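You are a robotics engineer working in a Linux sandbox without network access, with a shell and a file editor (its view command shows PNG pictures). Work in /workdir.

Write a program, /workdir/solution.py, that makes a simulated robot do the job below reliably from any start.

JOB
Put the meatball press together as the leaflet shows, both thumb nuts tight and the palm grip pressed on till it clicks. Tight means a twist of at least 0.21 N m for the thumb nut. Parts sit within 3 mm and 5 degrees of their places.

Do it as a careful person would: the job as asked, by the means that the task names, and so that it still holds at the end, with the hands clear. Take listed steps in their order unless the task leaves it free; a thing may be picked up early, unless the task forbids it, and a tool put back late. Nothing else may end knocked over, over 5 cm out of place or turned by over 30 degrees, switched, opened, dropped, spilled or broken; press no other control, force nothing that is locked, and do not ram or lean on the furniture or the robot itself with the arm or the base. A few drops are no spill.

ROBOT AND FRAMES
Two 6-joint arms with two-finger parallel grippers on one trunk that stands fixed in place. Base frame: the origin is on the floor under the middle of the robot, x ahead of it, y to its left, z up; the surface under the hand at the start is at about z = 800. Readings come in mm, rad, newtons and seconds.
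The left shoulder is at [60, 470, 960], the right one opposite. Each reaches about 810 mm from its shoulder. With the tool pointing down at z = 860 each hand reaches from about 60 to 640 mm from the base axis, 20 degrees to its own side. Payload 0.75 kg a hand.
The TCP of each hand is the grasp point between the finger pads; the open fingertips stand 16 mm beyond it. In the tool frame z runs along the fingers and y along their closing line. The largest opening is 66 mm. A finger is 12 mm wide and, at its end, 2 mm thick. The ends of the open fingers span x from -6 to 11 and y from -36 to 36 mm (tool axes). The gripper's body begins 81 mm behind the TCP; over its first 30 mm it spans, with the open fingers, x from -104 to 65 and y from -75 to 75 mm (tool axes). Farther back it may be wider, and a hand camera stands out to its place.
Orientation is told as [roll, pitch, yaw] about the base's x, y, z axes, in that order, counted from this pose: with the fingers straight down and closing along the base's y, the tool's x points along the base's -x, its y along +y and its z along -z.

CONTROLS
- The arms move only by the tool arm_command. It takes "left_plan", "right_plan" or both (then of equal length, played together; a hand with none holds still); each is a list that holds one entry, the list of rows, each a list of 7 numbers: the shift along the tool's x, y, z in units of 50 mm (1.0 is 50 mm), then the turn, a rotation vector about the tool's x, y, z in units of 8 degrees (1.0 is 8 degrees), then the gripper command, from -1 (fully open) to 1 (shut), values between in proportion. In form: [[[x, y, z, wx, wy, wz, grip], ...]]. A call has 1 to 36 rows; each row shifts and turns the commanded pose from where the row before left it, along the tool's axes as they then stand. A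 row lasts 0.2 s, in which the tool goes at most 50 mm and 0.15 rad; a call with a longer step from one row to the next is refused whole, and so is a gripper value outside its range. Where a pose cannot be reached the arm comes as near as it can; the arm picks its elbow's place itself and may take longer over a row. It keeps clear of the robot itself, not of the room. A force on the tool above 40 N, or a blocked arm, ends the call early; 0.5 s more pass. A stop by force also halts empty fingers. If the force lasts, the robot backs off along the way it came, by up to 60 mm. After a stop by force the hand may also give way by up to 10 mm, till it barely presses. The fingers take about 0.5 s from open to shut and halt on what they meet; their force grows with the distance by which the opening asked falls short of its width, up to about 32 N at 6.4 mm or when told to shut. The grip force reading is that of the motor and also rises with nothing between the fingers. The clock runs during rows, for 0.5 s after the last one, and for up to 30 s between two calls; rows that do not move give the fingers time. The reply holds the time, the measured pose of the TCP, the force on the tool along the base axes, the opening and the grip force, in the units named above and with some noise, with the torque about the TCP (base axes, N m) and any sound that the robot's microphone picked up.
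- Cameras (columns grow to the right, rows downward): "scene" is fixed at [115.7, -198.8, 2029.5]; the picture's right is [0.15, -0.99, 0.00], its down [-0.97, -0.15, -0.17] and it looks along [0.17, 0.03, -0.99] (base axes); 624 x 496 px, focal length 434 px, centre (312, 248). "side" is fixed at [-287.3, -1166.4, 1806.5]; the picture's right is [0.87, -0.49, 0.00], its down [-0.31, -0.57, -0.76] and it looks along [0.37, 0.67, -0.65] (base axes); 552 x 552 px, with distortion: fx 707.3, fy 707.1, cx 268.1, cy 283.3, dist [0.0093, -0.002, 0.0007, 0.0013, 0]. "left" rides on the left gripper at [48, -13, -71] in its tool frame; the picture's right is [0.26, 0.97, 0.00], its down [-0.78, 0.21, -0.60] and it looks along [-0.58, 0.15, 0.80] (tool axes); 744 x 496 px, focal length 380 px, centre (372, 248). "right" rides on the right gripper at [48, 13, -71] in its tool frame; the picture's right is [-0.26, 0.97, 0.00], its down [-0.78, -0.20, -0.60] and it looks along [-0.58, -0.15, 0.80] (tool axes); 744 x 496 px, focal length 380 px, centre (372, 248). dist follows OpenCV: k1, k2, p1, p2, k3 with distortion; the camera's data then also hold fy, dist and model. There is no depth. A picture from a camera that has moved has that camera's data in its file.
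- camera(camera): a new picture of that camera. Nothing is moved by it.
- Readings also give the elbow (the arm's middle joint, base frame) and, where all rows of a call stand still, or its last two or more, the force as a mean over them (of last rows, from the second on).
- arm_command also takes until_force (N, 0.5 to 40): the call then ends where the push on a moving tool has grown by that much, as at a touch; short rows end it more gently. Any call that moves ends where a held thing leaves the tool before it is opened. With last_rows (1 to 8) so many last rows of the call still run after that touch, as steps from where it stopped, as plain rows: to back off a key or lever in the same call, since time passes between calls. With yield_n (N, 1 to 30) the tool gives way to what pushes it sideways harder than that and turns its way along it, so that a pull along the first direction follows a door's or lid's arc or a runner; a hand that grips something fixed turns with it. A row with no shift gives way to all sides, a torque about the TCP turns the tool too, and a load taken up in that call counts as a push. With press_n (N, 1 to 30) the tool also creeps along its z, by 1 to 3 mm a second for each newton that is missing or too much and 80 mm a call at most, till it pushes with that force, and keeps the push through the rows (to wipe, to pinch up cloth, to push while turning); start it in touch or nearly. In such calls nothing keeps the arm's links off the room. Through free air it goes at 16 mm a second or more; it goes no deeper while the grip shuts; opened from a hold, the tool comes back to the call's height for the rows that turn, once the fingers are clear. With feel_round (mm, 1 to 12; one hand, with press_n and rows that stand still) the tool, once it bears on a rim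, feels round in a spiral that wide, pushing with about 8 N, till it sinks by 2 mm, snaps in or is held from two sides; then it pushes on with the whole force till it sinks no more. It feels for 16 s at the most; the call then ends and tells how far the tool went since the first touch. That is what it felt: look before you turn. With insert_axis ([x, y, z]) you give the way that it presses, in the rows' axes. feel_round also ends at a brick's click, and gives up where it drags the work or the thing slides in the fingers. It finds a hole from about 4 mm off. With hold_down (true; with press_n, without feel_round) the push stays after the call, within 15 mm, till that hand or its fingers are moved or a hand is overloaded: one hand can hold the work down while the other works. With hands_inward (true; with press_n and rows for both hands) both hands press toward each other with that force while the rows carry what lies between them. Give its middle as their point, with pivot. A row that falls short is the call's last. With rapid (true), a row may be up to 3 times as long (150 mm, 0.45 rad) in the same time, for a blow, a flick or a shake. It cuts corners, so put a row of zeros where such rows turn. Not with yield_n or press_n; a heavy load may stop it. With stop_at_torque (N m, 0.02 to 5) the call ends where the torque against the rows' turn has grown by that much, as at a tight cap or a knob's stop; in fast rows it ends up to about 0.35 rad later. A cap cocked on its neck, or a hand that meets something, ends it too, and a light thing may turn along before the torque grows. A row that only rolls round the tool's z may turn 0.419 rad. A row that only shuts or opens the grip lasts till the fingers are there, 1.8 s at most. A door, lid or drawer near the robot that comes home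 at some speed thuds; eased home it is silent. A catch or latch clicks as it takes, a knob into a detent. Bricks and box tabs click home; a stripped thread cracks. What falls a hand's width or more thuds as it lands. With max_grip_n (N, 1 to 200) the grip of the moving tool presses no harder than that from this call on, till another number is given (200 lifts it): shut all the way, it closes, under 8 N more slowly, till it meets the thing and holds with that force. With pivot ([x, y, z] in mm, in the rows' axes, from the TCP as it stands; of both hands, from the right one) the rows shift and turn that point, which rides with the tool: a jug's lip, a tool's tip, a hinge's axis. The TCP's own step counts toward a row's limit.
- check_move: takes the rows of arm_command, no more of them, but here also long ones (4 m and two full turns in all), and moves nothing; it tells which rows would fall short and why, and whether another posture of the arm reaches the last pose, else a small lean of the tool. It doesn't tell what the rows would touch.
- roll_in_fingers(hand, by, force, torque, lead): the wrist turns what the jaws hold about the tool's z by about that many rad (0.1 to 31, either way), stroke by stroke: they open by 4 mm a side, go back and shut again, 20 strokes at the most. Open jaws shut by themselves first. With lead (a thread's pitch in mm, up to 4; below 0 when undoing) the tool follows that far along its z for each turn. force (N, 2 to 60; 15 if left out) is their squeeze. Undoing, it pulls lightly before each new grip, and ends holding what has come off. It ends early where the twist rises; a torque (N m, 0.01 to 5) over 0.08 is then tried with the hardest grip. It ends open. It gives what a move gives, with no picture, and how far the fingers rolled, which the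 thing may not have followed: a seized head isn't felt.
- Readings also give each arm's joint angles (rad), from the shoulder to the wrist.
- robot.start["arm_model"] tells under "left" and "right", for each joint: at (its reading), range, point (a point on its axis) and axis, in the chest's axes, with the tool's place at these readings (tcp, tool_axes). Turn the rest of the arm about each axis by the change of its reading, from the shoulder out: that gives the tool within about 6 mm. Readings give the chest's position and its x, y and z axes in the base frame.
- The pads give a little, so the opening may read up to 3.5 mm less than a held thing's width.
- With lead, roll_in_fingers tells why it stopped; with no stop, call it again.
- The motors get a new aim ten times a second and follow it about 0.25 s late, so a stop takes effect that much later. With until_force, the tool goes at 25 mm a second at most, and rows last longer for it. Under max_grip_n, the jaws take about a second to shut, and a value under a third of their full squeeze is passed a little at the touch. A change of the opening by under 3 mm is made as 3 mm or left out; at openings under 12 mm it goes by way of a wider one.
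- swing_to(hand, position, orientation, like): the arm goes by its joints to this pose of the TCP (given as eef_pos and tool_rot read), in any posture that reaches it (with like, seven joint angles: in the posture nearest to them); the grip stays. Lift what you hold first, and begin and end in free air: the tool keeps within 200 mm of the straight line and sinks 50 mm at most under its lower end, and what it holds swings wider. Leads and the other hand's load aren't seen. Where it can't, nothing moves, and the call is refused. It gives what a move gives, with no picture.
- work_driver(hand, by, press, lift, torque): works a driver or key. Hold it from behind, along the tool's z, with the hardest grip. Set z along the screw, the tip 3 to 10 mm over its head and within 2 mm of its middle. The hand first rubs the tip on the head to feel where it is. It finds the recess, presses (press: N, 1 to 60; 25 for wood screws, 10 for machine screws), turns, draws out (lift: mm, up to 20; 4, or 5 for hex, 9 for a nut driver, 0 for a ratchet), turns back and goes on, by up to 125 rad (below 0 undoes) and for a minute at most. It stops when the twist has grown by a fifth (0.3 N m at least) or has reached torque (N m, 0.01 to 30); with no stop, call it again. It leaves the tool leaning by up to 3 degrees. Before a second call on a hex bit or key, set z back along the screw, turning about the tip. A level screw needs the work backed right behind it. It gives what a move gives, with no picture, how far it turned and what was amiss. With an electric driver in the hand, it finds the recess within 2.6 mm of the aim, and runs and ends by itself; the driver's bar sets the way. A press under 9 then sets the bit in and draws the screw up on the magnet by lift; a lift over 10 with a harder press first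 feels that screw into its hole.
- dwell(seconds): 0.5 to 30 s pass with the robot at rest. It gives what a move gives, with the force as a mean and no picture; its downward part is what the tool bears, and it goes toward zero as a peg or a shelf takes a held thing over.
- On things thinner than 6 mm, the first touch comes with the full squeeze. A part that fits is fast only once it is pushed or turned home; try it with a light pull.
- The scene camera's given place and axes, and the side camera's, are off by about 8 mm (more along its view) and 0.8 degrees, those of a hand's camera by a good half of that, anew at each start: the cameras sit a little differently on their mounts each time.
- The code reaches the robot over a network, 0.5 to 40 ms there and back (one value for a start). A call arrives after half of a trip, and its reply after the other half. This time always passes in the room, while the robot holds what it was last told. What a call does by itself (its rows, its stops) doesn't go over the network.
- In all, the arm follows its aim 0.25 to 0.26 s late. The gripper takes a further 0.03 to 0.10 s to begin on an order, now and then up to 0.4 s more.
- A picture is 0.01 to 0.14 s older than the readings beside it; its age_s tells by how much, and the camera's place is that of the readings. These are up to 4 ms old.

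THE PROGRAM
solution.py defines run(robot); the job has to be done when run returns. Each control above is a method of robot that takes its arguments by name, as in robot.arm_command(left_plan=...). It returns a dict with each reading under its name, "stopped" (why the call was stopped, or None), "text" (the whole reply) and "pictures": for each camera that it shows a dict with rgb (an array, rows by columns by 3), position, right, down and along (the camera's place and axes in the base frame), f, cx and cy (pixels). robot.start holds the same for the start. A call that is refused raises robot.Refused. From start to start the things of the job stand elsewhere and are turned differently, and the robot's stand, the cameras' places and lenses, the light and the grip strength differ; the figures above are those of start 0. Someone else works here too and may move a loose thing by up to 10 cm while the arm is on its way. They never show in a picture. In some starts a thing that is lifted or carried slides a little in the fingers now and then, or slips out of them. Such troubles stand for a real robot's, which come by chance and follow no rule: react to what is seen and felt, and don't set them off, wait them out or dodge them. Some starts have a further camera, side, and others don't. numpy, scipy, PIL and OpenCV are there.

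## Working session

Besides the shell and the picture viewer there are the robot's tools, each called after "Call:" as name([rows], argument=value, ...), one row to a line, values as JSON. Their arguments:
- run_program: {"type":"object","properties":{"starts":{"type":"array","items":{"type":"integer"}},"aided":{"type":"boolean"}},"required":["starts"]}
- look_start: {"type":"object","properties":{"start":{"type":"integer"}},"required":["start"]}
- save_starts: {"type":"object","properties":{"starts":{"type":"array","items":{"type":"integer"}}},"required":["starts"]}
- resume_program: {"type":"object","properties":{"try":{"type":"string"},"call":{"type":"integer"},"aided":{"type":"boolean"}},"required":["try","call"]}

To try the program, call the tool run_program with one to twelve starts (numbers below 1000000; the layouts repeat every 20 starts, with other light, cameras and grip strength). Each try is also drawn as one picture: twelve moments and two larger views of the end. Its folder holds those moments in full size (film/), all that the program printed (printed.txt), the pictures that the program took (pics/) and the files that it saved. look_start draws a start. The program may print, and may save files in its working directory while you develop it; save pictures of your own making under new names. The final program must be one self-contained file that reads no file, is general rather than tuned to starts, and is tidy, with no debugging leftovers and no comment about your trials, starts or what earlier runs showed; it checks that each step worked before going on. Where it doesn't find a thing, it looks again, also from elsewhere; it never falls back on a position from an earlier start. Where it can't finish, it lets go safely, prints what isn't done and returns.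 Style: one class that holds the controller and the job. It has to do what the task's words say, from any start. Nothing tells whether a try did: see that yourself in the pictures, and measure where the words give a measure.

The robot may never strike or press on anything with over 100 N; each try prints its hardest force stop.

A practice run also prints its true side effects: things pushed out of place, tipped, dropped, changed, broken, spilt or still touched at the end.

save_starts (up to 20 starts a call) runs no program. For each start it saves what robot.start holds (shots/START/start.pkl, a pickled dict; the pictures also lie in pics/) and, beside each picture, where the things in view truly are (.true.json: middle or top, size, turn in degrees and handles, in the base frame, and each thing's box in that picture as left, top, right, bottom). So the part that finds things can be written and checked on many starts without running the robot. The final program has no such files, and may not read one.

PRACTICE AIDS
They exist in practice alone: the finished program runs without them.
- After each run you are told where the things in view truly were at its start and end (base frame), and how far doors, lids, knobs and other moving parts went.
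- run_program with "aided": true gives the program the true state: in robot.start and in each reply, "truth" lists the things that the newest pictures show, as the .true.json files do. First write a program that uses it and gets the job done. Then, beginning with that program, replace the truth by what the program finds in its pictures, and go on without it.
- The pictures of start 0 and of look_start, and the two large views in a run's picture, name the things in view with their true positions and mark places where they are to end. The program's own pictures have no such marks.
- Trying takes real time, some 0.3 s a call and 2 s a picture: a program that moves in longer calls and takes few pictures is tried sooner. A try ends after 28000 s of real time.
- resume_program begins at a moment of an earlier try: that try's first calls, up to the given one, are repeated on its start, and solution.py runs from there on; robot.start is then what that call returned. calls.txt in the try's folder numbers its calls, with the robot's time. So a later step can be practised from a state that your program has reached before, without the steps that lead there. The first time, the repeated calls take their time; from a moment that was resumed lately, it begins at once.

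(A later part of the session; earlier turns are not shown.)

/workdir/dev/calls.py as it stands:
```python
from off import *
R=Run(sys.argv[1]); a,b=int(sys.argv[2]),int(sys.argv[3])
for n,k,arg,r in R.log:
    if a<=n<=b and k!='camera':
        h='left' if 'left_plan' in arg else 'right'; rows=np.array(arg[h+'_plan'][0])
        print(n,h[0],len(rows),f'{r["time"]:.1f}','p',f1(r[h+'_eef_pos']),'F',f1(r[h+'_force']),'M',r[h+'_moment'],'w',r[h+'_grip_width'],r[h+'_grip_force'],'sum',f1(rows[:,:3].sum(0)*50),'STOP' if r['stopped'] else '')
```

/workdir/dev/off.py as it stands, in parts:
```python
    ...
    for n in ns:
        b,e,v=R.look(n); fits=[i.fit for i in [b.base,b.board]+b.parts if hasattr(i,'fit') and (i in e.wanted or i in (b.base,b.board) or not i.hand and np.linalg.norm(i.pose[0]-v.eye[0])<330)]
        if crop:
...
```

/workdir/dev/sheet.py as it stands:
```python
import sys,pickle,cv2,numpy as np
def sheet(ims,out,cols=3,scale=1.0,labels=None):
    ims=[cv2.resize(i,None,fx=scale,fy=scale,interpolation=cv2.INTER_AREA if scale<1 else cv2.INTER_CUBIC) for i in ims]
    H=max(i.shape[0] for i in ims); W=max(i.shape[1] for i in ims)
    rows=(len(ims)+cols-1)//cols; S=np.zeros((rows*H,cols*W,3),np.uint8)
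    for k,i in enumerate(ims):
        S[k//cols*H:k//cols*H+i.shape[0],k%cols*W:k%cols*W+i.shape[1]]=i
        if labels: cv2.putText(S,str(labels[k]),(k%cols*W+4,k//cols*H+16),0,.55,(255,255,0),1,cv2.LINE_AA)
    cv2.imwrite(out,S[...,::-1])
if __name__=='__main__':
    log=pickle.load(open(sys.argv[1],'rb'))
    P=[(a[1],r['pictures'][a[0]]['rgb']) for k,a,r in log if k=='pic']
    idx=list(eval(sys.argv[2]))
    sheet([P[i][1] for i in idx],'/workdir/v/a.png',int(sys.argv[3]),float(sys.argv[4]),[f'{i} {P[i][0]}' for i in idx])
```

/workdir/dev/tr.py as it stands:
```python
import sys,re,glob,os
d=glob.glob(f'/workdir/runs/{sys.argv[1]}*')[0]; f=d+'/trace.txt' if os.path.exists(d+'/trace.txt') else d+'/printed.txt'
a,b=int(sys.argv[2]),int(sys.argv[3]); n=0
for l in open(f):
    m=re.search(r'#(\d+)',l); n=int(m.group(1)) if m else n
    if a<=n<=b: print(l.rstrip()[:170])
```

Call:
run_program(starts=[0,3,8,5,16,19], aided=true)

```text
start 0: the program ran to its end; ended at 727 s after 451 calls; force stops 0; side effects: none; picture: runs/030_start0/film.png
truly, at the start (base frame, mm): catch cup middle [357.0, 371.0, 827.0], turned 151.0 degrees; cradle plate middle [463.0, 184.0, 821.0], turned 174.0 degrees; brass die middle [424.0, -114.0, 822.0], turned -161.0 degrees; seal ring middle [398.0, -223.0, 819.0], turned -90.0 degrees; press barrel middle [407.0, -288.0, 838.0], turned -177.0 degrees; press plunger middle [278.0, -150.0, 863.0], turned 158.0 degrees; bridge bar middle [334.0, 217.0, 822.0], turned -90.0 degrees; short spacer middle [283.0, 370.0, 835.0], turned 48.0 degrees; long spacer middle [233.0, 393.0, 839.0], turned 22.0 degrees; short spacer middle [257.0, 262.0, 835.0], turned 59.0 degrees; long spacer middle [264.0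, 218.0, 848.0], turned -136.0 degrees; thumb nut middle [317.0, -242.0, 816.0], turned -46.0 degrees; thumb nut middle [258.0, -75.0, 816.0], turned -68.0 degrees; palm grip middle [338.0, -354.0, 825.0], turned -45.0 degrees; press base middle [348.0, 12.0, 902.0], turned -90.0 degrees; draining board middle [348.0, 12.0, 812.0], turned -90.0 degrees
truly, at the end (base frame, mm): catch cup middle [348.0, 12.0, 847.0], turned 60.0 degrees; cradle plate middle [348.0, 13.0, 888.0], turned 90.0 degrees; brass die middle [347.0, 14.0, 902.0], turned 118.0 degrees; seal ring middle [346.0, 13.0, 906.0], turned -79.0 degrees; press barrel middle [347.0, 14.0, 938.0], turned -97.0 degrees; press plunger middle [347.0, 14.0, 970.0], turned 166.0 degrees; bridge bar middle [349.0, 12.0, 973.0], turned -90.0 degrees; short spacer middle [348.0, 74.0, 855.0], turned -149.0 degrees; long spacer middle [348.0, 74.0, 928.0], turned 81.0 degrees; short spacer middle [348.0, -51.0, 855.0], turned -158.0 degrees; long spacer middle [349.0, -50.0, 928.0], turned 173.0 degrees; thumb nut middle [317.0, -242.0, 816.0], turned -46.0 degrees; thumb nut middle [258.0, -75.0, 816.0], turned -68.0 degrees; palm grip middle [338.0, -354.0, 825.0], turned -45.0 degrees; zip bag of flour middle [543.0, -330.0, 828.0], turned -76.0 degrees; zip bag of flour middle [551.0, -336.0, 820.0], turned -83.0 degrees
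truly, parts that move: power key slides from 0 (shut) to 1 (open) mm: -0 at the start, -0 to -0 on the way, -0 at the end; tare key slides from 0 (shut) to 1 (open) mm: -0 at the start, -0 to -0 on the way, -0 at the end
FOUND thumb nut 0.36 at(-90.4,-87.2,12) e(-0.4,-0.2,5) t175/0
ValueError: The truth value of an array with more than one element is ambiguous. Use a.any() or a.all()
end #451 real 1259

start 3: the program ran to its end; ended at 1744 s after 1116 calls; force stops 0; side effects: none; picture: runs/030_start3/film.png
truly, at the start (base frame, mm): catch cup middle [548.0, 308.0, 827.0], turned -90.0 degrees; cradle plate middle [560.0, 167.0, 824.0], turned -90.0 degrees; brass die middle [563.0, -188.0, 822.0], turned 1.0 degrees; seal ring middle [548.0, -273.0, 819.0], turned -90.0 degrees; press barrel middle [574.0, -364.0, 838.0], turned 89.0 degrees; press plunger middle [489.0, -162.0, 863.0], turned 163.0 degrees; bridge bar middle [484.0, 167.0, 822.0], turned -90.0 degrees; short spacer middle [411.0, -17.0, 835.0], turned -20.0 degrees; long spacer middle [616.0, 240.0, 839.0], turned -92.0 degrees; short spacer middle [426.0, 291.0, 835.0], turned 111.0 degrees; long spacer middle [486.0, 295.0, 848.0], turned -121.0 degrees; thumb nut middle [418.0, -201.0, 816.0], turned 179.0 degrees; thumb nut middle [463.0, -267.0, 816.0], turned 166.0 degrees; palm grip middle [448.0, -386.0, 825.0], turned -90.0 degrees; press base middle [498.0, -38.0, 902.0], turned -90.0 degrees; draining board middle [498.0, -38.0, 812.0], turned -90.0 degrees
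truly, at the end (base frame, mm): catch cup middle [497.0, -38.0, 847.0], turned 10.0 degrees; cradle plate middle [499.0, -37.0, 888.0], turned -90.0 degrees; brass die middle [499.0, -38.0, 902.0], turned -60.0 degrees; seal ring middle [499.0, -37.0, 906.0], turned 169.0 degrees; press barrel middle [498.0, -37.0, 938.0], turned 170.0 degrees; press plunger middle [499.0, -37.0, 970.0], turned 63.0 degrees; bridge bar middle [499.0, -37.0, 973.0], turned -90.0 degrees; short spacer middle [499.0, 25.0, 855.0], turned -10.0 degrees; long spacer middle [499.0, 24.0, 928.0], turned -151.0 degrees; short spacer middle [499.0, -100.0, 855.0], turned 11.0 degrees; long spacer middle [499.0, -100.0, 928.0], turned -41.0 degrees; thumb nut middle [499.0, -100.0, 985.0], turned -147.0 degrees; thumb nut middle [499.0, 24.0, 985.0], turned -120.0 degrees; palm grip middle [499.0, -37.0, 1026.0], turned 30.0 degrees; meatball press leaflet middle [499.0, -663.0, 933.0], turned -94.0 degrees
end #1116 real 3557

start 8: the program ran to its end; ended at 832 s after 501 calls; force stops 0; side effects: none; picture: runs/030_start8/film.png
truly, at the start (base frame, mm): catch cup middle [398.0, 358.0, 827.0], turned -90.0 degrees; cradle plate middle [410.0, 217.0, 824.0], turned -90.0 degrees; brass die middle [398.0, -138.0, 822.0], turned -90.0 degrees; seal ring middle [398.0, -223.0, 819.0], turned -90.0 degrees; press barrel middle [380.0, -330.0, 838.0], turned -73.0 degrees; press plunger middle [326.0, -131.0, 863.0], turned -149.0 degrees; bridge bar middle [334.0, 217.0, 822.0], turned -90.0 degrees; short spacer middle [267.0, -10.0, 835.0], turned -118.0 degrees; long spacer middle [258.0, 179.0, 848.0], turned -22.0 degrees; short spacer middle [292.0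, 368.0, 835.0], turned 88.0 degrees; long spacer middle [267.0, 131.0, 848.0], turned 136.0 degrees; thumb nut middle [318.0, -285.0, 816.0], turned -173.0 degrees; thumb nut middle [465.0, -222.0, 810.0], turned 168.0 degrees; palm grip middle [264.0, -267.0, 825.0], turned 174.0 degrees; press base middle [348.0, 12.0, 902.0], turned -90.0 degrees; draining board middle [348.0, 12.0, 812.0], turned -90.0 degrees
truly, at the end (base frame, mm): catch cup middle [347.0, 11.0, 847.0], turned 27.0 degrees; cradle plate middle [347.0, 13.0, 888.0], turned -90.0 degrees; seal ring middle [346.0, 12.0, 906.0], turned -66.0 degrees; press barrel middle [346.0, 13.0, 938.0], turned 17.0 degrees; press plunger middle [347.0, 13.0, 970.0], turned 169.0 degrees; bridge bar middle [349.0, 11.0, 973.0], turned -90.0 degrees; short spacer middle [348.0, 74.0, 855.0], turned -97.0 degrees; long spacer middle [347.0, 74.0, 928.0], turned -3.0 degrees; short spacer middle [348.0, -51.0, 855.0], turned -154.0 degrees; long spacer middle [349.0, -50.0, 928.0], turned 101.0 degrees; thumb nut middle [318.0, -285.0, 816.0], turned -173.0 degrees; thumb nut middle [465.0, -222.0, 810.0], turned 168.0 degrees; palm grip middle [264.0, -267.0, 825.0], turned 174.0 degrees; zip bag of flour middle [543.0, -330.0, 828.0], turned -76.0 degrees; zip bag of flour middle [551.0, -336.0, 820.0], turned -83.0 degrees; zip bag of flour middle [559.0, -342.0, 812.0], turned -93.0 degrees
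FOUND thumb nut 0.22 at(118.7,-233.8,4.8) e(1.7,0.2,3.8) t152/23
ValueError: The truth value of an array with more than one element is ambiguous. Use a.any() or a.all()
end #501 real 1423

start 5: the program ran to its end; ended at 1689 s after 1017 calls; force stops 0; side effects: none; picture: runs/030_start5/film.png
truly, at the start (base frame, mm): catch cup middle [378.0, 306.0, 827.0], turned -176.0 degrees; cradle plate middle [410.0, 167.0, 824.0], turned -90.0 degrees; brass die middle [328.0, -308.0, 822.0], turned 16.0 degrees; seal ring middle [398.0, -273.0, 819.0], turned -90.0 degrees; press barrel middle [405.0, -399.0, 838.0], turned 83.0 degrees; press plunger middle [267.0, -188.0, 863.0], turned -94.0 degrees; bridge bar middle [334.0, 167.0, 822.0], turned -90.0 degrees; short spacer middle [292.0, 231.0, 835.0], turned 138.0 degrees; long spacer middle [434.0, 366.0, 839.0], turned -19.0 degrees; short spacer middle [266.0, 312.0, 835.0], turned -35.0 degrees; long spacer middle [320.0, 324.0, 848.0], turned -25.0 degrees; thumb nut middle [437.0, -115.0, 816.0], turned 35.0 degrees; thumb nut middle [257.0, -244.0, 816.0], turned -82.0 degrees; palm grip middle [263.0, -383.0, 825.0], turned 127.0 degrees; press base middle [348.0, -38.0, 902.0], turned -90.0 degrees; draining board middle [348.0, -38.0, 812.0], turned -90.0 degrees
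truly, at the end (base frame, mm): catch cup middle [349.0, -37.0, 847.0], turned 97.0 degrees; cradle plate middle [349.0, -37.0, 888.0], turned -90.0 degrees; brass die middle [349.0, -36.0, 902.0], turned 97.0 degrees; seal ring middle [349.0, -36.0, 906.0], turned -68.0 degrees; press barrel middle [349.0, -37.0, 938.0], turned -177.0 degrees; press plunger middle [349.0, -37.0, 970.0], turned -123.0 degrees; bridge bar middle [348.0, -38.0, 973.0], turned -90.0 degrees; short spacer middle [348.0, 24.0, 855.0], turned -52.0 degrees; long spacer middle [349.0, 23.0, 928.0], turned 128.0 degrees; short spacer middle [348.0, -100.0, 855.0], turned -131.0 degrees; long spacer middle [348.0, -101.0, 928.0], turned 91.0 degrees; thumb nut middle [349.0, -100.0, 985.0], turned -82.0 degrees; thumb nut middle [349.0, 24.0, 985.0], turned 31.0 degrees; palm grip middle [349.0, -37.0, 1026.0], turned -86.0 degrees; meatball press leaflet middle [359.0, -669.0, 933.0], turned -91.0 degrees; zip bag of flour middle [543.0, -380.0, 828.0], turned -76.0 degrees
Trouble: the left arm was stopped: stopped in row 7 (left hand): the held thing left the tool; the commanded pose is now
FOUND cradle plate 0.76 at(62.9,206.7,16) e(0.9,0.7,1) t0/0
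end #1017 real 3315

start 16: the program ran to its end; ended at 1771 s after 1142 calls; force stops 1, the hardest at 40 N; side effects: none; picture: runs/030_start16/film.png
truly, at the start (base frame, mm): catch cup middle [498.0, 408.0, 827.0], turned -90.0 degrees; cradle plate middle [524.0, 258.0, 824.0], turned 100.0 degrees; brass die middle [498.0, -88.0, 822.0], turned -90.0 degrees; seal ring middle [498.0, -173.0, 819.0], turned -90.0 degrees; press barrel middle [498.0, -263.0, 838.0], turned -90.0 degrees; press plunger middle [428.0, -88.0, 863.0], turned -120.0 degrees; bridge bar middle [434.0, 267.0, 822.0], turned -90.0 degrees; short spacer middle [391.0, 316.0, 835.0], turned 157.0 degrees; long spacer middle [330.0, 419.0, 839.0], turned -6.0 degrees; short spacer middle [420.0, 388.0, 835.0], turned -41.0 degrees; long spacer middle [360.0, 236.0, 848.0], turned 117.0 degrees; thumb nut middle [564.0, -121.0, 810.0], turned -41.0 degrees; thumb nut middle [398.0, -221.0, 816.0], turned -90.0 degrees; palm grip middle [416.0, -305.0, 825.0], turned -56.0 degrees; press base middle [448.0, 62.0, 902.0], turned -90.0 degrees; draining board middle [448.0, 62.0, 812.0], turned -90.0 degrees
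truly, at the end (base frame, mm): catch cup middle [447.0, 61.0, 847.0], turned 10.0 degrees; cradle plate middle [449.0, 61.0, 888.0], turned 90.0 degrees; brass die middle [449.0, 61.0, 902.0], turned -160.0 degrees; seal ring middle [449.0, 61.0, 906.0], turned -126.0 degrees; press barrel middle [449.0, 62.0, 938.0], turned 12.0 degrees; press plunger middle [449.0, 63.0, 970.0], turned -44.0 degrees; bridge bar middle [448.0, 62.0, 973.0], turned -90.0 degrees; short spacer middle [449.0, -1.0, 855.0], turned -73.0 degrees; long spacer middle [447.0, 124.0, 928.0], turned 144.0 degrees; short spacer middle [448.0, 124.0, 855.0], turned -51.0 degrees; long spacer middle [449.0, -1.0, 928.0], turned -113.0 degrees; thumb nut middle [448.0, 0.0, 985.0], turned -21.0 degrees; thumb nut middle [448.0, 124.0, 985.0], turned -20.0 degrees; palm grip middle [449.0, 63.0, 1026.0], turned 74.0 degrees; meatball press leaflet middle [474.0, -565.0, 933.0], turned -93.0 degrees
Trouble: the right arm was stopped: stopped in row 2 (right hand): the force on the tool passed its limit at 40 N (the r
end #1142 real 3412

start 19: the program ran to its end; ended at 298 s after 195 calls; force stops 0; side effects: none; picture: runs/030_start19/film.png
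truly, at the start (base frame, mm): catch cup middle [548.0, 308.0, 827.0], turned -90.0 degrees; cradle plate middle [560.0, 167.0, 824.0], turned -90.0 degrees; brass die middle [506.0, -189.0, 822.0], turned 99.0 degrees; seal ring middle [548.0, -273.0, 819.0], turned -90.0 degrees; press barrel middle [565.0, -337.0, 838.0], turned 0.0 degrees; press plunger middle [448.0, -188.0, 863.0], turned -90.0 degrees; bridge bar middle [484.0, 167.0, 822.0], turned -90.0 degrees; short spacer middle [483.0, 281.0, 835.0], turned -61.0 degrees; long spacer middle [410.0, 49.0, 848.0], turned -67.0 degrees; short spacer middle [428.0, 242.0, 835.0], turned -115.0 degrees; long spacer middle [423.0, 291.0, 848.0], turned -69.0 degrees; thumb nut middle [456.0, -322.0, 816.0], turned 15.0 degrees; thumb nut middle [407.0, -133.0, 816.0], turned -25.0 degrees; palm grip middle [409.0, -398.0, 825.0], turned 52.0 degrees; press base middle [498.0, -38.0, 902.0], turned -90.0 degrees; draining board middle [498.0, -38.0, 812.0], turned -90.0 degrees
truly, at the end (base frame, mm): catch cup middle [497.0, -37.0, 847.0], turned 0.0 degrees; cradle plate middle [560.0, 167.0, 824.0], turned -90.0 degrees; brass die middle [506.0, -189.0, 822.0], turned 99.0 degrees; seal ring middle [548.0, -273.0, 819.0], turned -90.0 degrees; press barrel middle [565.0, -337.0, 838.0], turned 0.0 degrees; press plunger middle [448.0, -188.0, 863.0], turned -90.0 degrees; bridge bar middle [484.0, 167.0, 822.0], turned -90.0 degrees; short spacer middle [499.0, 24.0, 855.0], turned -39.0 degrees; long spacer middle [410.0, 49.0, 848.0], turned -67.0 degrees; short spacer middle [499.0, -100.0, 855.0], turned 146.0 degrees; long spacer middle [423.0, 291.0, 848.0], turned -69.0 degrees; thumb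 nut middle [456.0, -322.0, 816.0], turned 15.0 degrees; thumb nut middle [407.0, -133.0, 816.0], turned -25.0 degrees; palm grip middle [409.0, -398.0, 825.0], turned 52.0 degrees; press base middle [498.0, -38.0, 902.0], turned -90.0 degrees; draining board middle [498.0, -38.0, 812.0], turned -90.0 degrees
Trouble: the short spacer cannot be fitted as it lies in the fingers
Trouble: the short spacer cannot be fitted as it lies in the fingers
end #195 real 548
```

```bash
cd /workdir/runs; tail -14 030_start0/trace.txt | cut -c1-200; grep -n "found thumb\|missing" 030_start0/trace.txt 030_start8/trace.txt; echo; tail -42 030_start19/trace.txt | cut -c1-170
```

```text
== thumb nut right (130,35,0) y-62 cost 5.7 #446 t712 real 1248
  #449 r B77/11/s1 52/59/s0 at(-30.5,-254.6,7) e(0.5,-0.6,0) t0/0
Traceback (most recent call last):
  File "/workdir/dev/dev.py", line 60, in take
    print(f'== {plan.part.kind.name} {plan.hand} {f1(style)} y{plan.seat.y:.0f} cost {plan.cost:.1f} #{s.robot.n} t{s.reply["time"]:.0f} real {time.time()-T0:.0f}',flush=True); super().take(plan)
                                                                                                                                                                                 ~~~~~~~~~~~~^^^^^^
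  File "/workdir/dev/press.py", line 1322, in take
    self.look(hand, part)
    ~~~~~~~~~^^^^^^^^^^^^
  File "/workdir/dev/dev.py", line 45, in look
    bad=[f'{p.kind.name}:{q(p.fit)}' for p in s.parts if hasattr(p,'fit') and p.fit.count>25 and not p.fit.good and p not in wanted and getattr(p.fit,'told',0)==0]
                                                                                                                    ^^^^^^^^^^^^^^^
ValueError: The truth value of an array with more than one element is ambiguous. Use a.any() or a.all()
end #451 real 1259
030_start0/trace.txt:13:  found thumb nut 0.25 at(-29.6,-255.2,7.1) e(1.4,-1.2,0.1) t1/0
030_start0/trace.txt:14:  missing ['thumb nut'] real 217
030_start0/trace.txt:19:  missing [] real 254
030_start8/trace.txt:13:  found thumb nut 0.30 at(-29.3,-297.2,6.7) e(0.7,-0.2,-0.3) t1/0
030_start8/trace.txt:14:  missing ['thumb nut'] real 226
030_start8/trace.txt:18:  missing ['thumb nut'] real 265
030_start8/trace.txt:26:  missing ['thumb nut'] real 314
030_start8/trace.txt:35:  missing [] real 386

  #120 l B- 80/53/s4 at(-71.3,280.4,26.1) e(-1.3,0.4,0.1) t0/0
  #123 l B- 79/50/s4 at(-70.9,280.4,26.1) e(-0.9,0.4,0.1) t0/0
  #126 l B- 88/39/s0 at(-72.6,283.1,67.9) e(-0.6,1.1,-0.1) t1/0
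Trouble: the short spacer cannot be fitted as it lies in the fingers
  #128 l B- 87/39/s0 at(-69.7,279.8,64.6) e(-0.7,0.8,-0.4) t1/1
== short spacer left (60,55,0) y-62 cost 7.9 #132 t224 real 432
  #134 l B- 78/51/s0 at(-70.3,278.9,26) e(-0.3,0.9,0) t0/0
  #136 l B- 69/44/s1 at(-70.3,278.7,26.1) e(-0.3,0.7,0.1) t0/0
  #140 l B- 91/41/s0 at(-70.2,280.1,68) e(-0.2,1.1,0) t1/0
Trouble: the short spacer cannot be fitted as it lies in the fingers
  #142 l B- 91/41/s0 at(-70,277.7,64.8) e(0,0.7,-0.2) t0/1
== short spacer left (60,55,0) y-62 cost 7.9 #146 t241 real 456
  #148 l B- 77/51/s0 at(-70.9,278.3,26) e(-0.9,1.3,0) t0/0
  #151 l B- 73/46/s2 at(-70.9,278,26.1) e(-0.9,1,0.1) t0/0
  #154 l B- 89/41/s0 at(-71.5,280.1,67.8) e(-0.5,1.1,-0.2) t1/1
  #157 r B39/104/s3 91/38/s2 at(2.2,-60.4,234.4) e(1.2,0.6,0.4) t0/1
  #158 l B51/5/s3! 80/36/s2 at(2.2,-60.6,234.3) e(1.2,0.4,0.3) t0/1
  #160 r B38/100/s0 84/36/s0 at(0.1,-62.8,211.6) e(1.1,1.2,0.6) t1/1
  #161 l B48/6/s2 76/33/s1 at(-0.6,-63.6,211.5) e(0.4,0.4,0.5) t0/1
  #164 r B39/105/s1 88/37/s0 at(0.2,-61.4,216.8) e(0.2,0.6,-0.2) t0/0
  #165 l B57/6/s0 78/34/s1 at(0.2,-61.6,216.8) e(0.2,0.4,-0.2) t0/0
  #174 wiggle 0 to 179: 177.1 F(11.3,-16.3,2.4) w18.7
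  #175 r B41/106/s1 85/35/s0 at(0.6,-62.7,203.1) e(0.6,0.3,0.1) t0/0
  #176 l B50/6/s1 76/34/s1 at(0.2,-63.1,203.1) e(0.2,-0.1,0.1) t0/0
  #185 wiggle 0 to 160: 156.5 F(12,-17.7,1.2) w18.7
  #186 r B41/101/s0 87/35/s0 at(0.2,-62.2,182.5) e(0.2,0.8,0.5) t1/1
  #187 l B58/6/s1 78/35/s1 at(-0.1,-62.7,182.5) e(-0.1,0.3,0.5) t1/1
  #188 release at 20.6 F(-0.7,2.4,6.2) w18.7
  #192 r B44/79/s0 84/50/s2 at(1,-62.1,45.9) e(0,-0.1,-0.1) t0/0
  #193 l B35/32/s7 75/35/s1 at(0.6,-62.6,46) e(-0.4,-0.6,0) t0/0
== cradle plate left (-10,55,0) y0 cost 7.5 #193 t293 real 543
Traceback (most recent call last):
  File "/workdir/dev/dev.py", line 19, in f
    s.n+=1; r=getattr(s.r,k)(**a)
              ~~~~~~~~~~~~~~^^^^^
Refused: row 10 steps farther than a row can; nothing moved
end #195 real 548
```

```bash
cd /workdir/runs; grep -B6 -A6 "Trouble" 030_start16/trace.txt | cut -c1-150; echo; grep -B4 -A9 "Trouble" 030_start5/trace.txt | cut -c1-150; for s in 0 3 8 5 16; do echo "$s: $(grep -c 'wiggle 0 ' 030_start$s/trace.txt) $(grep -c 'wiggle 2 ' 030_start$s/trace.txt) $(grep -c 'wiggle 3.5' 030_start$s/trace.txt) $(grep -c 'wiggle 1.2' 030_start$s/trace.txt) $(grep -c 'wiggle 2.5' 030_start$s/trace.txt)"; done
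```

```text
  #259 r B42/26/s0 37/20/s3 at(-0.1,-1.7,113.4) e(0.9,0.3,-0.6) t1/1
  #260 l B40/53/s1 53/39/s0 at(-0.1,-1.8,113.5) e(0.9,0.2,-0.5) t1/1
  #261 r B41/26/s0 37/20/s3 at(-0.1,-1.8,113.3) e(0.9,0.2,-0.7) t1/1
  #270 l B39/52/s1 49/33/s2 at(0.1,-1.4,113.3) e(0.1,0.6,0.3) t0/1
  #271 r B38/23/s1 37/20/s4 at(0.1,-1.4,113.2) e(0.1,0.6,0.2) t1/1
  #277 STOPPED stopped in row 2 (right hand): the force on the tool passed its limit at 40 N (the readings are from after the stop); the commanded pos
Trouble: the right arm was stopped: stopped in row 2 (right hand): the force on the tool passed its limit at 40 N (the readings are from after the sto
  #282 r B- 47/25/s2 at(48.1,-235.3,40.4) e(-0.9,-0.3,0.4) t1/1
== seal ring right (70,30,180) y0 cost 7.6 #286 t455 real 852
  #288 r B- 88/59/s2 at(44.3,-236.8,10.5) e(-0.7,-0.8,0.5) t0/0 plunger:58/37/s78!
  #291 r B- 87/50/s0 at(44.3,-236.7,10.3) e(-0.7,-0.7,0.3) t0/0 plunger:9/5/s1!
  #296 r B- 85/39/s1 at(45.2,-236.1,54) e(-0.8,-1.1,0) t1/1 plunger:65/59/s72!
  #301 l B40/69/s1 44/23/s3 at(-2.1,-1,119.1) e(-0.1,0,0.1) t1/2

== cradle plate left (0,40,0) y0 cost 3.6 #163 t271 real 517
  #166 l B- 89/106/s3 at(62.2,205.2,15.8) e(0.2,0.2,0.8) t0/0
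  #168 l B- 80/74/s1 at(62.3,205.1,15.8) e(-0.7,0.1,0.8) t0/0
  #171 STOPPED stopped in row 7 (left hand): the held thing left the tool; the commanded pose is now the measured one
Trouble: the left arm was stopped: stopped in row 7 (left hand): the held thing left the tool; the commanded pose is now the measured one
  #174 l B73/72/s1
  #176 l B63/49/s2
  #178 l B82/58/s0
  FOUND cradle plate 0.76 at(62.9,206.7,16) e(0.9,0.7,1) t0/0
  missing [] real 559
== cradle plate left (0,40,0) y0 cost 3.6 #178 t297 real 560
  #180 l B- 89/107/s1 at(62.2,206.5,15.8) e(0.2,0.5,0.8) t0/0
  #182 l B- 79/72/s2 at(62.2,206.5,15.8) e(-0.8,0.5,0.8) t0/0
  #186 l B- 73/68/s3 at(64,209.5,55.6) e(-1,0.5,-0.4) t0/0
0: 17 1 0 0 0
3: 20 3 1 1 1
8: 17 1 1 0 0
5: 20 4 1 0 0
16: 20 2 0 0 0
```

```bash
cd /workdir/dev; export OPENBLAS_NUM_THREADS=1; sed -i 's/and p not in wanted and/and not any(p is w for w in wanted) and/' dev.py; sed -i 's/(i in e.wanted or i in (b.base,b.board) or/(any(i is w for w in (*e.wanted,b.base,b.board)) or/' off.py; python3 tr.py 030_start16 225 258 | cut -c1-140;  python3 calls.py 030_start16 255 281 | cut -c1-120; python3 tr.py 030_start16 296 345 | cut -c1-150
```

```text
  #226 wiggle 0 to 79: 80.0 F(4.8,11.9,3.7) w38.6
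  #227 l B47/66/s0 43/13/s0 at(0.3,-1.7,93.6) e(0.3,0.3,0.6) t0/0
  #228 r B41/20/s1 47/42/s1 at(0.1,-1.6,93.7) e(0.1,0.4,0.7) t0/0
  #228 release at 80.2 F(4.8,11.9,3.7) w38.6
  #232 l B46/82/s0 39/42/s2 at(-0.5,-0.9,94) e(-0.5,1.1,1) t0/0
  #233 r B36/24/s1 49/62/s3 at(-0.1,-1.7,93.8) e(-0.1,0.3,0.8) t0/0
== seal ring right (-70,35,0) y0 cost 7.5 #233 t373 real 705
  #236 r B- 62/58/s3 at(49.4,-235.5,10.3) e(-0.6,-0.5,0.3) t0/0
  #239 r B- 35/31/s11 at(47.1,-234.7,9.4) e(-2.9,0.3,-0.6) t0/0 barrel:6/5/s0!
  #250 r B- 38/22/s5 at(48.1,-239,51.7) e(0.1,-3,-0.3) t2/0 barrel:12/4/s4! thumb nut:20/22/s58!
  #254 l B40/57/s2 56/39/s7 at(-1.1,-1,133.4) e(0.9,0,-0.6) t1/1
  #255 r B40/33/s3 40/21/s3 at(-1.1,-0.5,133.7) e(0.9,0.5,-0.3) t1/1
  #258 l B41/55/s1 52/38/s0 at(-0.1,-1.8,113.5) e(0.9,0.2,-0.5) t0/1
256 r 4 416.5 p (443.2,37.5,934.3) F (1.9,5.8,9.2) M [-0.19, 0.2, -0.18] w 5.0 33.5 sum (14.5,-2.4,19.9) 
257 r 2 417.4 p (442.8,37.3,934.5) F (10.4,18.4,3.4) M [-0.17, 0.16, -0.14] w 5.0 33.0 sum (-8.6,0.3,-12.5) 
262 r 2 419.4 p (443.4,38.1,934.6) F (-1,-1.2,5.5) M [-0.22, 0.01, -0.08] w 5.0 32.9 sum (7.2,0.1,13.4) 
263 r 2 420.3 p (443,37.9,934.6) F (-7.3,-12.8,3.4) M [0.18, -0.21, 0.09] w 5.0 32.9 sum (3.3,-1.8,3.1) 
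264 r 2 421.2 p (443.3,38.2,934.4) F (1,2.9,11.9) M [0.03, 0.05, -0.06] w 5.0 32.7 sum (5.7,-2.1,7.1) 
265 r 2 422.2 p (442.6,38.1,934.3) F (4,7.9,16.4) M [-0.06, 0.04, -0.12] w 5.0 33.0 sum (3.4,-1.9,2.9) 
266 r 2 423.1 p (443.3,38.1,934.3) F (0.1,0,15.6) M [-0.07, 0.1, -0.11] w 5.0 33.3 sum (1.5,0.4,3.4) 
267 r 2 424.0 p (443.5,38.1,934.3) F (-4.9,-8.8,12.3) M [0.16, -0.24, 0.1] w 5.0 33.3 sum (-1.4,0.7,-1.1) 
268 r 2 425.0 p (442.1,37,934.5) F (6,12.5,12.8) M [-0.13, 0.03, -0.14] w 5.0 33.9 sum (-3.7,-1.2,-7.4) 
269 r 2 425.9 p (443.3,37.9,933.9) F (-5.9,-10.1,16.5) M [0.33, -0.06, 0.12] w 5.0 32.6 sum (10.1,-1.1,15.9) 
272 r 2 427.2 p (443.6,38.1,933.9) F (-7.1,-13,18) M [0.17, -0.34, 0.08] w 5.0 33.0 sum (2.5,-0.3,3.4) 
273 r 2 428.1 p (443.8,38.1,933.7) F (-1.1,0.9,26.9) M [0.13, 0.02, 0.05] w 5.0 33.2 sum (4.3,-0.7,5.1) 
274 r 2 429.1 p (443.5,38.1,933.8) F (-8.1,-14.3,20.6) M [0.19, -0.33, 0.11] w 5.0 32.7 sum (1.1,-0.4,0.9) 
275 r 2 430.0 p (443.5,38.1,933.8) F (-9.1,-14.7,22.4) M [0.16, -0.35, 0.11] w 5.0 33.0 sum (2.5,-0.4,3) 
276 r 2 430.9 p (443.9,38.4,933.4) F (5.3,13.6,36.6) M [-0.18, 0.18, -0.14] w 5.0 32.8 sum (3.7,-0.8,4.9) 
277 r 2 431.8 p (444.1,38,934.6) F (3.1,5.9,4.9) M [-0.18, 0.21, -0.12] w 5.0 33.4 sum (3.3,-1.9,2.6) STOP
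278 r 3 433.0 p (443.6,38.9,946.7) F (-8.7,-15.8,-2.1) M [0.19, -0.19, 0.12] w 5.0 32.7 sum (-4.4,0.2,-6.3) 
279 l 15 436.6 p (243.2,416.4,1154.4) F (1.8,-1.4,-1.8) M [-0.11, -0.21, -0.03] w 63.4 0.1 sum (148.6,4.4,-266.2) 
280 r 36 445.8 p (507.1,-167.9,948.8) F (-0.7,-0.3,2.5) M [0.01, -0.14, 0.04] w 5.0 32.7 sum (-144.2,-106.1,56.9) 
281 r 8 447.9 p (471.8,-177.5,858) F (-0.6,0.2,2.2) M [0.14, -0.21, 0.14] w 5.0 33.1 sum (48.3,-54.2,68.1) 
  #296 r B- 85/39/s1 at(45.2,-236.1,54) e(-0.8,-1.1,0) t1/1 plunger:65/59/s72!
  #301 l B40/69/s1 44/23/s3 at(-2.1,-1,119.1) e(-0.1,0,0.1) t1/2
  #302 r B54/86/s1 77/35/s1 at(-1.9,-0.6,119.1) e(0.1,0.4,0.1) t1/2 plunger:11/5/s2!
  #311 l B43/74/s3 41/21/s2 at(-0.1,-0.5,115.7) e(-0.1,-0.5,-0.3) t0/1
  #312 r B47/72/s2 65/30/s1 at(0,0.1,115.9) e(0,0.1,-0.1) t0/1 plunger:15/6/s2!
  #321 l B39/67/s1 42/22/s1 at(0.6,0,115.4) e(-0.4,0,-0.6) t1/1
  #322 r B45/69/s5 69/32/s3 at(1,-0.1,115.4) e(0,-0.1,-0.6) t1/1 plunger:17/7/s1!
  #324 l B40/70/s0 49/25/s1 at(-0.2,-1.8,114.1) e(-0.2,0.2,0.1) t1/0
  #325 r B51/77/s2 70/32/s0 at(-0.3,-1.6,114.1) e(-0.3,0.4,0.1) t1/0 plunger:15/6/s2!
  #326 l B38/67/s0 49/26/s0 at(-0.2,-1.6,114.1) e(-0.2,0.4,0.1) t1/0
  #327 r B50/76/s1 69/32/s0 at(-0.3,-1.7,114) e(-0.3,0.3,0) t1/0 plunger:15/6/s1!
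  #330 l B38/66/s0 51/27/s0 at(0.1,-1.9,108.7) e(0.1,0.1,-0.3) t0/1 brass die:23/17/s1!
  #331 r B51/75/s2 69/33/s0 at(0.1,-1.3,108.9) e(0.1,0.7,-0.1) t0/1 plunger:15/5/s1!
  #331 release at 106.3 F(8.5,14.3,-1.2) w4.0
  #335 l B41/70/s1 58/24/s6 at(1.4,-1.4,98) e(0.4,1.6,1) t0/0
  #336 r B52/101/s1 68/27/s5 at(1.3,-2.5,97.4) e(0.3,0.5,0.4) t0/0
== barrel right (-20,35,0) y0 cost 3.2 #336 t520 real 967
  #340 r B- 35/49/s7 at(48.6,-325.7,28.3) e(-1.4,-0.7,-0.7) t0/0
  #342 r B- 34/49/s5 at(48.9,-325.7,28.2) e(-1.1,-0.7,-0.8) t0/0
  #345 r B- 37/44/s1 at(48.4,-327.8,70.5) e(-0.6,-0.8,-0.5) t1/1
```

```bash
cd /workdir/dev; export OPENBLAS_NUM_THREADS=1; python3 calls.py 030_start16 237 251 | cut -c1-120;  python3 off.py 030_start16 '[236,239,250,259]' 0 2 | cut -c1-150; python3 -c "
import cv2; im=cv2.imread('/workdir/v/a.png'); print(im.shape)"
```

```text
237 r 2 385.2 p (463.9,-153.4,872.5) F (-9.9,-9.7,0) M [0.26, -0.07, 0.12] w 19.8 0.0 sum (4.1,-0.5,5) 
238 r 8 387.4 p (477.1,-180,843.8) F (2.9,1.8,1.2) M [-0.3, 0.08, -0.11] w 19.8 0.0 sum (-2.1,-0.8,52.3) 
240 r 3 388.8 p (468,-176.8,824.5) F (-6.9,-7.9,10.1) M [0.19, -0.09, 0.06] w 19.8 0.5 sum (12.6,-6.5,8.1) 
241 r 2 389.8 p (470.1,-174.6,827.4) F (-4.5,-5.2,-1.1) M [0.1, -0.16, 0.11] w 19.8 0.1 sum (-10.2,7.3,-14.6) 
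242 r 2 390.7 p (468.3,-177.5,824.7) F (10.1,13.3,-2.7) M [-0.13, 0.21, -0.14] w 19.8 0.1 sum (-4.4,-2.1,1.3) 
243 r 2 391.6 p (469.4,-179.6,827.7) F (3.6,3.3,-5.5) M [0.26, -0.08, 0.11] w 19.8 0.1 sum (-4.6,3,-6.3) 
244 r 2 392.6 p (471.4,-177.6,831.7) F (1.2,2.4,-3.1) M [-0.17, 0.11, -0.08] w 19.8 0.1 sum (1.7,2.1,-3.8) 
245 r 2 393.5 p (471.3,-177.4,833.2) F (-1.4,-1.1,1.6) M [-0.07, -0.01, 0.05] w 19.8 0.1 sum (5.7,-5,11.7) 
246 r 2 394.5 p (469.7,-178.9,829.9) F (-1.4,-2.1,2.1) M [-0.1, 0.2, -0.11] w 19.8 0.1 sum (2.1,-1.8,4.8) 
247 r 2 395.5 p (471.8,-177.4,829) F (-3.3,-3.7,1.6) M [0.0, 0.1, -0.08] w 19.8 0.1 sum (0.5,3.2,-2.9) 
248 r 4 397.0 p (472.1,-177.1,829) F (-0.3,0.1,2.6) M [-0.14, 0.15, -0.17] w 5.0 32.7 sum (0,0,0) 
249 r 7 398.9 p (471.6,-178.3,870.1) F (1,1,-5.8) M [0.19, -0.18, 0.14] w 5.0 32.7 sum (-31.5,2.4,-48.3) 
251 r 36 408.1 p (343.1,20,1045) F (-4.1,-11.1,-2.7) M [-0.19, 0.02, -0.14] w 5.0 33.1 sum (138.7,172.5,-253) 
  #236 r B- 62/58/s3 at(49.4,-235.5,10.3) e(-0.6,-0.5,0.3) t0/0
  #239 r B- 35/31/s11 at(47.1,-234.7,9.4) e(-2.9,0.3,-0.6) t0/0 barrel:6/5/s0!
  #250 r B- 38/22/s5 at(48.1,-239,51.7) e(0.1,-3,-0.3) t2/0 barrel:12/4/s4! thumb nut:20/22/s58!
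  #259 r B42/26/s0 37/20/s3 at(-0.1,-1.7,113.4) e(0.9,0.3,-0.6) t1/1
(992, 1488, 3)
```

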